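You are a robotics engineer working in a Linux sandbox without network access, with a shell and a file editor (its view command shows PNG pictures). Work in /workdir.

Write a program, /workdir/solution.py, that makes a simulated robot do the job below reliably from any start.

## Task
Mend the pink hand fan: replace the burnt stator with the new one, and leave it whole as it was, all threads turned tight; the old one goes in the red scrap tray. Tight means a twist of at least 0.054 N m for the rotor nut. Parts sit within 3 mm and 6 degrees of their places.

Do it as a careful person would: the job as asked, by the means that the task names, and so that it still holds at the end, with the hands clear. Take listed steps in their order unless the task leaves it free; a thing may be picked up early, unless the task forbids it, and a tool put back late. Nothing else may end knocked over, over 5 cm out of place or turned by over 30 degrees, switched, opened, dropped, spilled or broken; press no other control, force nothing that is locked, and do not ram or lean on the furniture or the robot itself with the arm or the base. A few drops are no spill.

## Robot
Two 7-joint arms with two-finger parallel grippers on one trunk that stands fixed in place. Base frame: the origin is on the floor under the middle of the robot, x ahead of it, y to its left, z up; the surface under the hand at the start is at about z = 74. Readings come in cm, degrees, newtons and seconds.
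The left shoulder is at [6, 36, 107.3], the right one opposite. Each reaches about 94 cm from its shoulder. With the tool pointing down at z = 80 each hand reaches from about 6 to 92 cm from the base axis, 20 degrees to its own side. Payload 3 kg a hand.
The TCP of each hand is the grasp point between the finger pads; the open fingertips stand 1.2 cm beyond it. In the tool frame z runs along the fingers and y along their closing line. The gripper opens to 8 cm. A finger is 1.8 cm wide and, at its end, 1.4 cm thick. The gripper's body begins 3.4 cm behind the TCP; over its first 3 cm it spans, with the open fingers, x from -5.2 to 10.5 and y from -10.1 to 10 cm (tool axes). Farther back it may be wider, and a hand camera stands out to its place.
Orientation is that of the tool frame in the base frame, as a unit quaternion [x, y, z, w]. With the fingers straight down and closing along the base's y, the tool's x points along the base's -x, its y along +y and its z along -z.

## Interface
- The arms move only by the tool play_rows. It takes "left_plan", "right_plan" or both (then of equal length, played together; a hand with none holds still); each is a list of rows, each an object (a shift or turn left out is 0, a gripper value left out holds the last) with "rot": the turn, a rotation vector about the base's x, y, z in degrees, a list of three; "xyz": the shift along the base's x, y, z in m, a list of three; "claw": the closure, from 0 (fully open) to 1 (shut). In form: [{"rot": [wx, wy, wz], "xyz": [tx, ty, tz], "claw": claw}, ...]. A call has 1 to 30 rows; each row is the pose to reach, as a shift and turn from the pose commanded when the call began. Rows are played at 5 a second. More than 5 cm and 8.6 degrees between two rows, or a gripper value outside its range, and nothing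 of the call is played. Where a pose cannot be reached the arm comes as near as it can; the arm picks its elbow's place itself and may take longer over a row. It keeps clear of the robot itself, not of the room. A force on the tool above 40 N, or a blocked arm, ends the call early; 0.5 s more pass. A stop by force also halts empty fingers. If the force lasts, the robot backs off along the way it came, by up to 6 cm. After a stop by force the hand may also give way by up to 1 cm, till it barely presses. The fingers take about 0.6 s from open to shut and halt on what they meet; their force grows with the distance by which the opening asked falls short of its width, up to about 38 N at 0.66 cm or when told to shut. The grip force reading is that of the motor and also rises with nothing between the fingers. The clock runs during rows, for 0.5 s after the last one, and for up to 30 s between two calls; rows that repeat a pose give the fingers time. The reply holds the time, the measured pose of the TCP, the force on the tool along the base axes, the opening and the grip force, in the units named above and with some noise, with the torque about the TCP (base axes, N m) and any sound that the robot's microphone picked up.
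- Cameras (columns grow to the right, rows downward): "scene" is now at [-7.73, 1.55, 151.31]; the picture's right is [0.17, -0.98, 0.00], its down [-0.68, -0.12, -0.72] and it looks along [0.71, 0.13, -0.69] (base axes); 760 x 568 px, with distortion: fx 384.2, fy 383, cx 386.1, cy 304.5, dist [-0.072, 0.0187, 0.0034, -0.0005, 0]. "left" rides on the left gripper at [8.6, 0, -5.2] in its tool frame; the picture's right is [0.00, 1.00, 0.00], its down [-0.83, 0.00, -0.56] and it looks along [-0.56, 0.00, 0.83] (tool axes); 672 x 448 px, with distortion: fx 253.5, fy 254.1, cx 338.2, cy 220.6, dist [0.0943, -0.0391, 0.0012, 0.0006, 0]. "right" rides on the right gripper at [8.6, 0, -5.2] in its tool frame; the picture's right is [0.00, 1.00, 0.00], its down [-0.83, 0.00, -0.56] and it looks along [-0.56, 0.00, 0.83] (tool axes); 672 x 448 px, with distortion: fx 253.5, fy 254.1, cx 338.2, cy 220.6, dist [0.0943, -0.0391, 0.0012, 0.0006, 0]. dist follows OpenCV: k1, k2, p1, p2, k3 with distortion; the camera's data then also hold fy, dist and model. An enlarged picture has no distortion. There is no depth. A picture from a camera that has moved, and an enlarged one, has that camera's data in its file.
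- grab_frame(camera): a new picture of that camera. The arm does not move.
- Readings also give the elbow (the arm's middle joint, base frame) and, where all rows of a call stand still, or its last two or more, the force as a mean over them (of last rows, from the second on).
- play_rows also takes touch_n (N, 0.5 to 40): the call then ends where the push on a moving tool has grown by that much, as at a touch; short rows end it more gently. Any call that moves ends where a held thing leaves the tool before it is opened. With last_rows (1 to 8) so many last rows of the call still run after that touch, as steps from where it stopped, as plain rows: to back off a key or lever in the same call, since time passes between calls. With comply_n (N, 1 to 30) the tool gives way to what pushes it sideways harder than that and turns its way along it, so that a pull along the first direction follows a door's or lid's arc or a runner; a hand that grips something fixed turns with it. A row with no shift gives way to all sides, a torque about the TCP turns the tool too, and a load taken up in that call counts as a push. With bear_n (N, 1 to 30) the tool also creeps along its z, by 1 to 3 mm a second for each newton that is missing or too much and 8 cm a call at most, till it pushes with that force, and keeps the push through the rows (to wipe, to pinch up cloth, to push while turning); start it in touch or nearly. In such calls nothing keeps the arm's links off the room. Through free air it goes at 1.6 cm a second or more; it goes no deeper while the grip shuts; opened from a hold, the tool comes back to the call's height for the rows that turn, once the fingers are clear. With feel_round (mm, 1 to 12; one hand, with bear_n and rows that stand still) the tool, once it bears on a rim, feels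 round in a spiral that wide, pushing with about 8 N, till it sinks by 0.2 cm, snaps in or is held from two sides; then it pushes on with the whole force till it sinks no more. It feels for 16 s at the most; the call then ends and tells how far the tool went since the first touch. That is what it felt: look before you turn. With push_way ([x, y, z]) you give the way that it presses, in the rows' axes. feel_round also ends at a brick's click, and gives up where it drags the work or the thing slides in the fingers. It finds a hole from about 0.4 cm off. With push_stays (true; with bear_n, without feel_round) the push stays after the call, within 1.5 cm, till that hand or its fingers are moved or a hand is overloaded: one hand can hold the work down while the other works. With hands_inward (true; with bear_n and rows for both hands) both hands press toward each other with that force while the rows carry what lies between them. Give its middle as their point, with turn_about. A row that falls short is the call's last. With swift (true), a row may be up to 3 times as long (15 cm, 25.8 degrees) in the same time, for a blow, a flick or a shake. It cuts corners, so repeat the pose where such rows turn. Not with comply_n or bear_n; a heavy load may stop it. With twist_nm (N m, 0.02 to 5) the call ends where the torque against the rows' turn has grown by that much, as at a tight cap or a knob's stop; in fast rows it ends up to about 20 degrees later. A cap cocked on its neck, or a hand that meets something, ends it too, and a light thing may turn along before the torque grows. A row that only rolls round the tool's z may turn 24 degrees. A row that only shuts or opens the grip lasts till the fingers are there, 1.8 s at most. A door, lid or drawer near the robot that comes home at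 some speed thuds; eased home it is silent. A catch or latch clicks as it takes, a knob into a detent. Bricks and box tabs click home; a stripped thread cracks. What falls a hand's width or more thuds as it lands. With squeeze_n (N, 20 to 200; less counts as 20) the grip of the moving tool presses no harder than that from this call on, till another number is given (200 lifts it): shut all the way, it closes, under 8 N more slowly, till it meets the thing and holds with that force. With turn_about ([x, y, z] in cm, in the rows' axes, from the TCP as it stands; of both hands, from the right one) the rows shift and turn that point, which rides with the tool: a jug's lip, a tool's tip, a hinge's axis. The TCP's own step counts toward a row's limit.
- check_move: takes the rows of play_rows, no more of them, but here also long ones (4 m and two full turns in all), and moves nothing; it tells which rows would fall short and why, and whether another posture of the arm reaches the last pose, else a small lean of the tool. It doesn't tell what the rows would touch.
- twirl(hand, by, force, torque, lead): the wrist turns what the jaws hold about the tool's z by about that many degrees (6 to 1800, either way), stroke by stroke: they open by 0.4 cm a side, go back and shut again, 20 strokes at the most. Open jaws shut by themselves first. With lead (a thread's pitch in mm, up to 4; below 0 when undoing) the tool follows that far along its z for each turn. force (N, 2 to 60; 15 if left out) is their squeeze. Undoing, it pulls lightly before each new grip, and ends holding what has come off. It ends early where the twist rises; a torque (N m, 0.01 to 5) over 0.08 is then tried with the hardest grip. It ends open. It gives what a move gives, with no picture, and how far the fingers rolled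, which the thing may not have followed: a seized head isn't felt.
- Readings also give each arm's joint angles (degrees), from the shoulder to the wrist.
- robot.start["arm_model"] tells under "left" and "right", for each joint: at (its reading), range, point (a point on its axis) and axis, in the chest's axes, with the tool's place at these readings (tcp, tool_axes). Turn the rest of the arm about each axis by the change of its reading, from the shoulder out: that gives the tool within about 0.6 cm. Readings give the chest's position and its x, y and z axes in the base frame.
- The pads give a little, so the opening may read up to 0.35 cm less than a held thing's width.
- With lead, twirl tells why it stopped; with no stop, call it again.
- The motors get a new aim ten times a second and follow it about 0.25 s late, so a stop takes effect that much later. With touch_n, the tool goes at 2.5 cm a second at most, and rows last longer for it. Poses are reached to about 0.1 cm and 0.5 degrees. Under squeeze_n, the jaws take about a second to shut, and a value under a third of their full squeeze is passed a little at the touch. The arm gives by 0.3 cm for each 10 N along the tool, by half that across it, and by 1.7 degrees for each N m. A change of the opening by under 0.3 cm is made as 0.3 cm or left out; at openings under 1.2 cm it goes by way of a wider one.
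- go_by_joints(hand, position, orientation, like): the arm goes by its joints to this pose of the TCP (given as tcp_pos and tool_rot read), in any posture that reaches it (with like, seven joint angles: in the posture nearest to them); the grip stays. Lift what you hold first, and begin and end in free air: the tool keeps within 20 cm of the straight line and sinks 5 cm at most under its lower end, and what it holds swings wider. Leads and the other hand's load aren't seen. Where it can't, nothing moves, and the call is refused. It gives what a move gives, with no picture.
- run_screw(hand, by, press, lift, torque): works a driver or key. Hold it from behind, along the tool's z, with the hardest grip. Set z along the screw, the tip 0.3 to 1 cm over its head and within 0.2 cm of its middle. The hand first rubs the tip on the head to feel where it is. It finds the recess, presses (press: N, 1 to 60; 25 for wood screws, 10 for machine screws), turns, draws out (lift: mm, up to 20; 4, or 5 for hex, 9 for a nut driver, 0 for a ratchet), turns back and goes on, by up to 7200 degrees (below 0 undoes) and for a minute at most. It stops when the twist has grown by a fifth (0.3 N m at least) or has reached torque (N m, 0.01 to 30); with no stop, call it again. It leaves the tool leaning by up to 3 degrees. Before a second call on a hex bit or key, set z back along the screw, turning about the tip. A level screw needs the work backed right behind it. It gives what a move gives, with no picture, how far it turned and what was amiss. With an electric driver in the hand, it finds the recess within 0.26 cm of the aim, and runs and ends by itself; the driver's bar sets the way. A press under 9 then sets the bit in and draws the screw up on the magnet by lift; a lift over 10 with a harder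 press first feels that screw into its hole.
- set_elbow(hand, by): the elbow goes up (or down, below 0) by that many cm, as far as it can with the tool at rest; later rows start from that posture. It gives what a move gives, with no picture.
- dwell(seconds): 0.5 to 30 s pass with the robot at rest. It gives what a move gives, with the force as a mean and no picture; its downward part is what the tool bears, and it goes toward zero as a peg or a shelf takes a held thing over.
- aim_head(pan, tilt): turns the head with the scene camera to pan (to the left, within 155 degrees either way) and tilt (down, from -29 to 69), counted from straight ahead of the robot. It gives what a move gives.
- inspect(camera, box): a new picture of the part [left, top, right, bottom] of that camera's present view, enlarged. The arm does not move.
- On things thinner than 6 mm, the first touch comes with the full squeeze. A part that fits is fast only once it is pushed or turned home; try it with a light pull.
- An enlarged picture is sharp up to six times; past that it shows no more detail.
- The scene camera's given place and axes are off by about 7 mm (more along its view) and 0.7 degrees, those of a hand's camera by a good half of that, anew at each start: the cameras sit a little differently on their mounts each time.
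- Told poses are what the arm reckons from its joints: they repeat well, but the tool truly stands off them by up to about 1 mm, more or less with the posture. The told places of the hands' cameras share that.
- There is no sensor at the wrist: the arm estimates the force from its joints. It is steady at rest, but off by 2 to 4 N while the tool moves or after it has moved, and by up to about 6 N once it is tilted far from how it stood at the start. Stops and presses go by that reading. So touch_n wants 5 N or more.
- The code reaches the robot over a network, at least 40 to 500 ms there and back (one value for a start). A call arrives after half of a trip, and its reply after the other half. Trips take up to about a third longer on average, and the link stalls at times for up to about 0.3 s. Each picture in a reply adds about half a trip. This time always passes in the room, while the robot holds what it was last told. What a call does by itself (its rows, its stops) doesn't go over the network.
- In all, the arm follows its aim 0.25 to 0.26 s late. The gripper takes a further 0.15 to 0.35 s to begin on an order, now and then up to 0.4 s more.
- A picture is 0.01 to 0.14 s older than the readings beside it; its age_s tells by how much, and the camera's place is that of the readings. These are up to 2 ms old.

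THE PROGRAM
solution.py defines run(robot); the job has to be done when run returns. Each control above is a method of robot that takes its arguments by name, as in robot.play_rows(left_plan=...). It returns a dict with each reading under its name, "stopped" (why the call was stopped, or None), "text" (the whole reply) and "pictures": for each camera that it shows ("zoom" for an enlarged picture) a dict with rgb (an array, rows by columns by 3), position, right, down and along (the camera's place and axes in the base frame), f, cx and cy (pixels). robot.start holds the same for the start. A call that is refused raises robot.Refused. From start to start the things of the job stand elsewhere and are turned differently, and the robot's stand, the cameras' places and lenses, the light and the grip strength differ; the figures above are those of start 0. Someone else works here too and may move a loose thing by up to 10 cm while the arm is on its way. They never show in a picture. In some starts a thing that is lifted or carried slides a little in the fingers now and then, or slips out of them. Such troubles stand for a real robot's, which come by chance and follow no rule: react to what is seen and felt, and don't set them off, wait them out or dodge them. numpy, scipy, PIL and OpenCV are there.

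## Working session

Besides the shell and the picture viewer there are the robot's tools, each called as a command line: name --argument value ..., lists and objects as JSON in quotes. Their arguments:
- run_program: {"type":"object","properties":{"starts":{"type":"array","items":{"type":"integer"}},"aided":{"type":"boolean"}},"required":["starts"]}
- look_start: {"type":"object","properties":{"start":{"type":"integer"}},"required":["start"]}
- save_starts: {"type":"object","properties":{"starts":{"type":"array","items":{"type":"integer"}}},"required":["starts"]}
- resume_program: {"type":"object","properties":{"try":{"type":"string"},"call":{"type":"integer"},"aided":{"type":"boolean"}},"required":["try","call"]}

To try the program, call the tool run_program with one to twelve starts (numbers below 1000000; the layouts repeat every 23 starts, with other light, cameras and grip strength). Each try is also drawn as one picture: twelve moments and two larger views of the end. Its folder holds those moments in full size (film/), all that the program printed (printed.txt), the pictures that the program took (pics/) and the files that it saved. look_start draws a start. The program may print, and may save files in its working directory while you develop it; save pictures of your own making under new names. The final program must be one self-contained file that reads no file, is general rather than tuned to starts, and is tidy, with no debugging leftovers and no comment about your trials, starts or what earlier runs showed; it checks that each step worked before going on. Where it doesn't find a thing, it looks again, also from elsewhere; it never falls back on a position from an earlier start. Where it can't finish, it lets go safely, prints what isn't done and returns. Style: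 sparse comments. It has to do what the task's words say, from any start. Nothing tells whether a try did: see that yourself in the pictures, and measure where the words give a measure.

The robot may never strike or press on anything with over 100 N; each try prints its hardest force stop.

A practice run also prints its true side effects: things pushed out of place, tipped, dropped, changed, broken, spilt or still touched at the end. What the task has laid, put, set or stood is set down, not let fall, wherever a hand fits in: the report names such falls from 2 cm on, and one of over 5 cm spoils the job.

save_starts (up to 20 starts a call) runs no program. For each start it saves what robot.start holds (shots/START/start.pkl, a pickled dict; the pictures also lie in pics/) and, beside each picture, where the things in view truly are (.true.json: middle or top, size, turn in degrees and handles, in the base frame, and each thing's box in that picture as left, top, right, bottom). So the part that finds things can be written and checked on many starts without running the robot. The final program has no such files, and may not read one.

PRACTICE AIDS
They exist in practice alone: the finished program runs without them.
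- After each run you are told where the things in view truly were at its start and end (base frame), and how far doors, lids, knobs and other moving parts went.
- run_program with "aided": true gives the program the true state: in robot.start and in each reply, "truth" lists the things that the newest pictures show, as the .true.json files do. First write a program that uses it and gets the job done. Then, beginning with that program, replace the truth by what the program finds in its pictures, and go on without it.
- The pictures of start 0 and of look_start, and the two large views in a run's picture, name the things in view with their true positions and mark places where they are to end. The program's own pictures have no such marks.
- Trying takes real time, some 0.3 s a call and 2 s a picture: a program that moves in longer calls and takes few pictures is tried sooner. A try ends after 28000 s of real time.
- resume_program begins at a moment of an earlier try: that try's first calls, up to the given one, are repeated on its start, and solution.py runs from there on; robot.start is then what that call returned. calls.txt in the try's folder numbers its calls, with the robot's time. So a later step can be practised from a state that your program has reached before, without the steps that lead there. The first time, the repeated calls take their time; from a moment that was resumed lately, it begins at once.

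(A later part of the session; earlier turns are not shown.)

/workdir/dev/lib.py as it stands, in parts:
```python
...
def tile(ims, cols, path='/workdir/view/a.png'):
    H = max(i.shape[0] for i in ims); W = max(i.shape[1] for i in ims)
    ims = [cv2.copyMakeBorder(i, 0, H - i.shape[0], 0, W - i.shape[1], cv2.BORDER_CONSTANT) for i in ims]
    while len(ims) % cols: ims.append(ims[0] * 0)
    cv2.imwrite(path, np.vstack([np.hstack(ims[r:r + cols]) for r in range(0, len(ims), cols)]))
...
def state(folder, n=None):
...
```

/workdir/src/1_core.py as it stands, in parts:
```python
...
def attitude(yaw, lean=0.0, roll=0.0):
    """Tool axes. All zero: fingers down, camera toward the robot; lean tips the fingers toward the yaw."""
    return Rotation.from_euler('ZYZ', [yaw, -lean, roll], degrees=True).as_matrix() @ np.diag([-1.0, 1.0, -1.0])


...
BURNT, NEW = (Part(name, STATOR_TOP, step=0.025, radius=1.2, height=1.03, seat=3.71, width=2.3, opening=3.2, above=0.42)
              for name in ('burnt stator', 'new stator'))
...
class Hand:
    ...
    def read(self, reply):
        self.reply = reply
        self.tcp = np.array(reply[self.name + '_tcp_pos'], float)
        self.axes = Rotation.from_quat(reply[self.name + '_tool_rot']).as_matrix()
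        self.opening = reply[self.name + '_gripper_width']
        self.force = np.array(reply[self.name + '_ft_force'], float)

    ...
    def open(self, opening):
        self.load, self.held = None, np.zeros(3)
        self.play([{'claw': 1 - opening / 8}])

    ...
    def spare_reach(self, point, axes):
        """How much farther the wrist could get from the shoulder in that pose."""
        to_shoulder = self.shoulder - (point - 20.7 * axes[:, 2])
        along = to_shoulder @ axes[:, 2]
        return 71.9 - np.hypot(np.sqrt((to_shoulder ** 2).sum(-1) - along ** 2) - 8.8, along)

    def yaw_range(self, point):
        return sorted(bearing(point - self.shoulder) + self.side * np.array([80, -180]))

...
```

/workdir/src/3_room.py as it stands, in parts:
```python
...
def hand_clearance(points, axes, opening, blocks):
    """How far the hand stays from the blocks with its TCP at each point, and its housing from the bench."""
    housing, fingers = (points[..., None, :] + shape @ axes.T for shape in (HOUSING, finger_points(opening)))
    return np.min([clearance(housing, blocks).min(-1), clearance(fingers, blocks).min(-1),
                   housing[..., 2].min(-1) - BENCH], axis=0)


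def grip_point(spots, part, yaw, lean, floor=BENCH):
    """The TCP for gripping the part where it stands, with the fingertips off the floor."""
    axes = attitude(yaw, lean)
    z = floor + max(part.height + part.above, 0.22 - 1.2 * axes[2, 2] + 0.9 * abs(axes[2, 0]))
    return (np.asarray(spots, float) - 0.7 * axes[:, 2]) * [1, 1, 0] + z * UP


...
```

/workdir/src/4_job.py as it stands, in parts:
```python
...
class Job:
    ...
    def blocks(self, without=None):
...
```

resume_program --try "030_start17" --call 32 --aided true

```text
start 17: the program ran to its end; ended at 205 s after 95 calls; force stops 0; side effects: rework fan is still touched; rework guard is still touched; picture: runs/033_start17/film.png
truly, at the start (base frame, cm): new stator middle [68.4, 23.0, 74.6], turned -20.0 degrees; white rotor middle [74.2, -4.0, 77.8], turned -90.0 degrees; front guard middle [74.0, -4.0, 79.6], turned -90.0 degrees; rework scrap top [72.0, -29.0, 74.4], turned -90.0 degrees; red scrap tray middle [72.0, -29.0, 75.5], turned -90.0 degrees; pink hand fan middle [69.8, -4.0, 77.2], turned -90.0 degrees; spare part peg middle [68.0, 13.0, 74.6], turned -90.0 degrees
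truly, at the end (base frame, cm): new stator middle [68.4, 23.0, 74.6], turned -20.0 degrees; white rotor middle [75.0, -4.0, 78.5], turned -91.0 degrees; front guard middle [74.7, -4.0, 80.3], turned -89.0 degrees; rework scrap top [72.0, -29.0, 74.4], turned -90.0 degrees; pink hand fan middle [70.7, -4.0, 77.6], turned -90.0 degrees; spare part peg middle [68.0, 13.0, 74.6], turned -90.0 degrees; leaflet middle [99.4, 1.7, 87.3], turned -100.0 degrees; red scrap tray middle [72.0, -29.0, 75.5], turned -90.0 degrees
0 0.00:3,1,0/25 0.00:4,1,-1/25 0.01:4,2,-3/25 0.01:5,1,-5/25 0.01:5,0,-6/25 0.04:5,0,-7/25 0.08:5,0,-7/25 0.73:-0,-0,-0/24 POP
  push [-13.4  -6.6  29.5] True
1 0.10:3,0,0/25 0.10:4,1,-2/25 0.10:5,1,-3/25 0.10:5,1,-5/25 0.09:5,0,-6/25 0.14:4,0,-7/25 0.26:-1,-1,-10/26 0.42:-1,-0,-11/26 0.54:-2,-0,-11/25 [2, 0, 0]0.68:-4,-0,-10/26[-0.35, 0.08, -0.29] [2, 0, 0]0.66:-3,0,-10/25[-0.27, 0.06, -0.14] [-6, 0, 0]0.69:0,0,-9/25[0.12, -0.25, -0.12] [-2, 0, 0]0.63:2,-0,-8/24[0.22, -0.18, -0.05]
2 0.06:3,1,1/25 0.06:4,2,-1/25 0.06:5,2,-2/25 0.06:5,2,-4/25 0.05:5,1,-6/25 0.10:5,1,-6/26 0.18:5,1,-7/26 0.31:4,0,-7/26 0.46:-2,-1,-10/27 [0, 2, 0]0.51:-2,-0,-10/25[0.06, 0.17, -0.17] [0, 2, 0]0.50:-2,-0,-11/26[-0.03, 0.13, -0.18] [0, -6, 0]0.62:-0,0,-10/26[-0.1, 0.09, -0.16] [0, -2, 0]0.67:0,1,-9/26[-0.05, 0.04, -0.03]
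3 -0.11:1,0,0/24 -0.11:1,0,-2/24 -0.08:1,0,-5/26 0.07:-1,-0,-5/26 0.11:-3,-0,-6/26 0.15:-3,-0,-6/26 0.29:-4,-0,-10/26 0.30:-4,-0,-10/26 0.45:-4,-0,-11/26 [0, 0, 4]0.57:-3,1,-11/26[0.02, -0.18, -0.42] [0, 0, -8]0.62:0,-2,-9/26[-0.09, -0.07, 0.11]
4 0.03:-2,0,-0/25 0.03:-2,0,-3/25 0.03:-2,1,-6/25 0.03:-2,1,-9/25 0.14:-3,1,-10/26 0.19:-3,1,-10/26 0.29:-4,1,-11/25 0.47:-3,1,-12/26 0.51:-3,2,-12/27 0.59:-4,2,-12/25 0.75:-3,2,-12/26 0.79:-3,2,-12/26 0.88:-4,2,-12/27 0.97:-4,1,-12/25
```

```bash
cd /workdir && cat > dev/t13.py <<'EOF'
exec(open('dev/lib.py').read())
job=state('027_start2'); h=job.worker
print(list(h.reply.keys())); print(h.shoulder, job.lies[NEW], job.fixed[0])
spot=job.lies[NEW]; blocks=job.blocks(without=NEW)
for lean in (-24,-28,-32,-36,-40,-44,-48,24,28):
    out=[]
    for yaw in (range(-230,-159,10) if lean<0 else range(-50,21,10)):
        p=grip_point(spot,NEW,yaw,lean); ax=attitude(yaw,lean)
        out.append('%d:%.1f/%.1f'%(yaw,h.spare_reach(p,ax),hand_clearance(p,ax,NEW.opening,blocks)))
    print(lean,' '.join(out), 'z %.2f'%p[2])
print(h.yaw_range(spot))
tile([job.overviews[1].picture['rgb'][...,::-1], job.overviews[0].picture['rgb'][...,::-1]],2)
EOF
python dev/t13.py
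```

```text
['stopped', 'text', 'time', 'left_tcp_pos', 'left_tool_rot', 'left_ft_force', 'left_moment', 'left_gripper_width', 'left_grip_force', 'left_joint angles', 'left_elbow', 'right_tcp_pos', 'right_tool_rot', 'right_ft_force', 'right_moment', 'right_gripper_width', 'right_grip_force', 'right_joint angles', 'right_elbow', "left joints allow a turn about the tool's z of", 'chest position', 'chest axes', 'head pan, tilt']
[  6.01  36.02 107.3 ] [89.49  10.074 75.031] Block(centre=array([105.002,  25.964,  74.   ]), heading=np.float64(10.385203419479454), length=10, width=np.float64(13.42608353033173), top=101.0, radius=0.0, slope=0.35)
-24 -230:-1.7/-0.3 -220:-1.1/-0.4 -210:-0.8/-0.2 -200:-0.6/-0.3 -190:-0.7/-0.3 -180:-0.9/0.2 -170:-1.3/0.2 -160:-2.0/-0.7 z 75.68
-28 -230:-1.0/-0.5 -220:-0.4/-0.6 -210:-0.0/-0.4 -200:0.1/-0.5 -190:0.1/-0.6 -180:-0.2/0.1 -170:-0.6/-0.1 -160:-1.3/-0.9 z 75.70
-32 -230:-0.4/-0.6 -220:0.2/-0.8 -210:0.6/-0.6 -200:0.8/-0.7 -190:0.7/-0.7 -180:0.5/-0.3 -170:-0.0/-0.3 -160:-0.8/-1.1 z 75.71
-36 -230:0.1/-0.8 -220:0.8/-1.0 -210:1.1/-0.8 -200:1.3/-0.9 -190:1.2/-0.9 -180:1.0/-0.5 -170:0.5/-0.5 -160:-0.3/-1.2 z 75.72
-40 -230:0.6/-1.4 -220:1.2/-1.4 -210:1.5/-1.4 -200:1.6/-1.4 -190:1.6/-1.4 -180:1.4/-0.6 -170:0.9/-0.7 -160:0.2/-1.4 z 75.72
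-44 -230:0.9/-1.6 -220:1.5/-2.0 -210:1.8/-1.9 -200:1.9/-2.0 -190:1.8/-1.8 -180:1.7/-0.8 -170:1.3/-0.9 -160:0.5/-1.6 z 75.71
-48 -230:1.2/-1.7 -220:1.7/-2.2 -210:1.9/-2.0 -200:1.9/-2.2 -190:1.9/-1.9 -180:1.8/-1.0 -170:1.5/-1.2 -160:0.8/-2.0 z 75.69
24 -50:-1.7/-2.4 -40:-1.1/-3.4 -30:-0.8/-3.4 -20:-0.6/-3.4 -10:-0.7/-2.8 0:-0.9/-1.1 10:-1.3/0.1 20:-2.0/-0.7 z 75.68
28 -50:-1.0/-2.4 -40:-0.4/-4.2 -30:-0.0/-4.2 -20:0.1/-4.2 -10:0.1/-2.8 0:-0.2/-1.3 10:-0.6/-0.1 20:-1.3/-0.9 z 75.70
[np.float64(-197.26522175135898), np.float64(62.73477824864102)]
```

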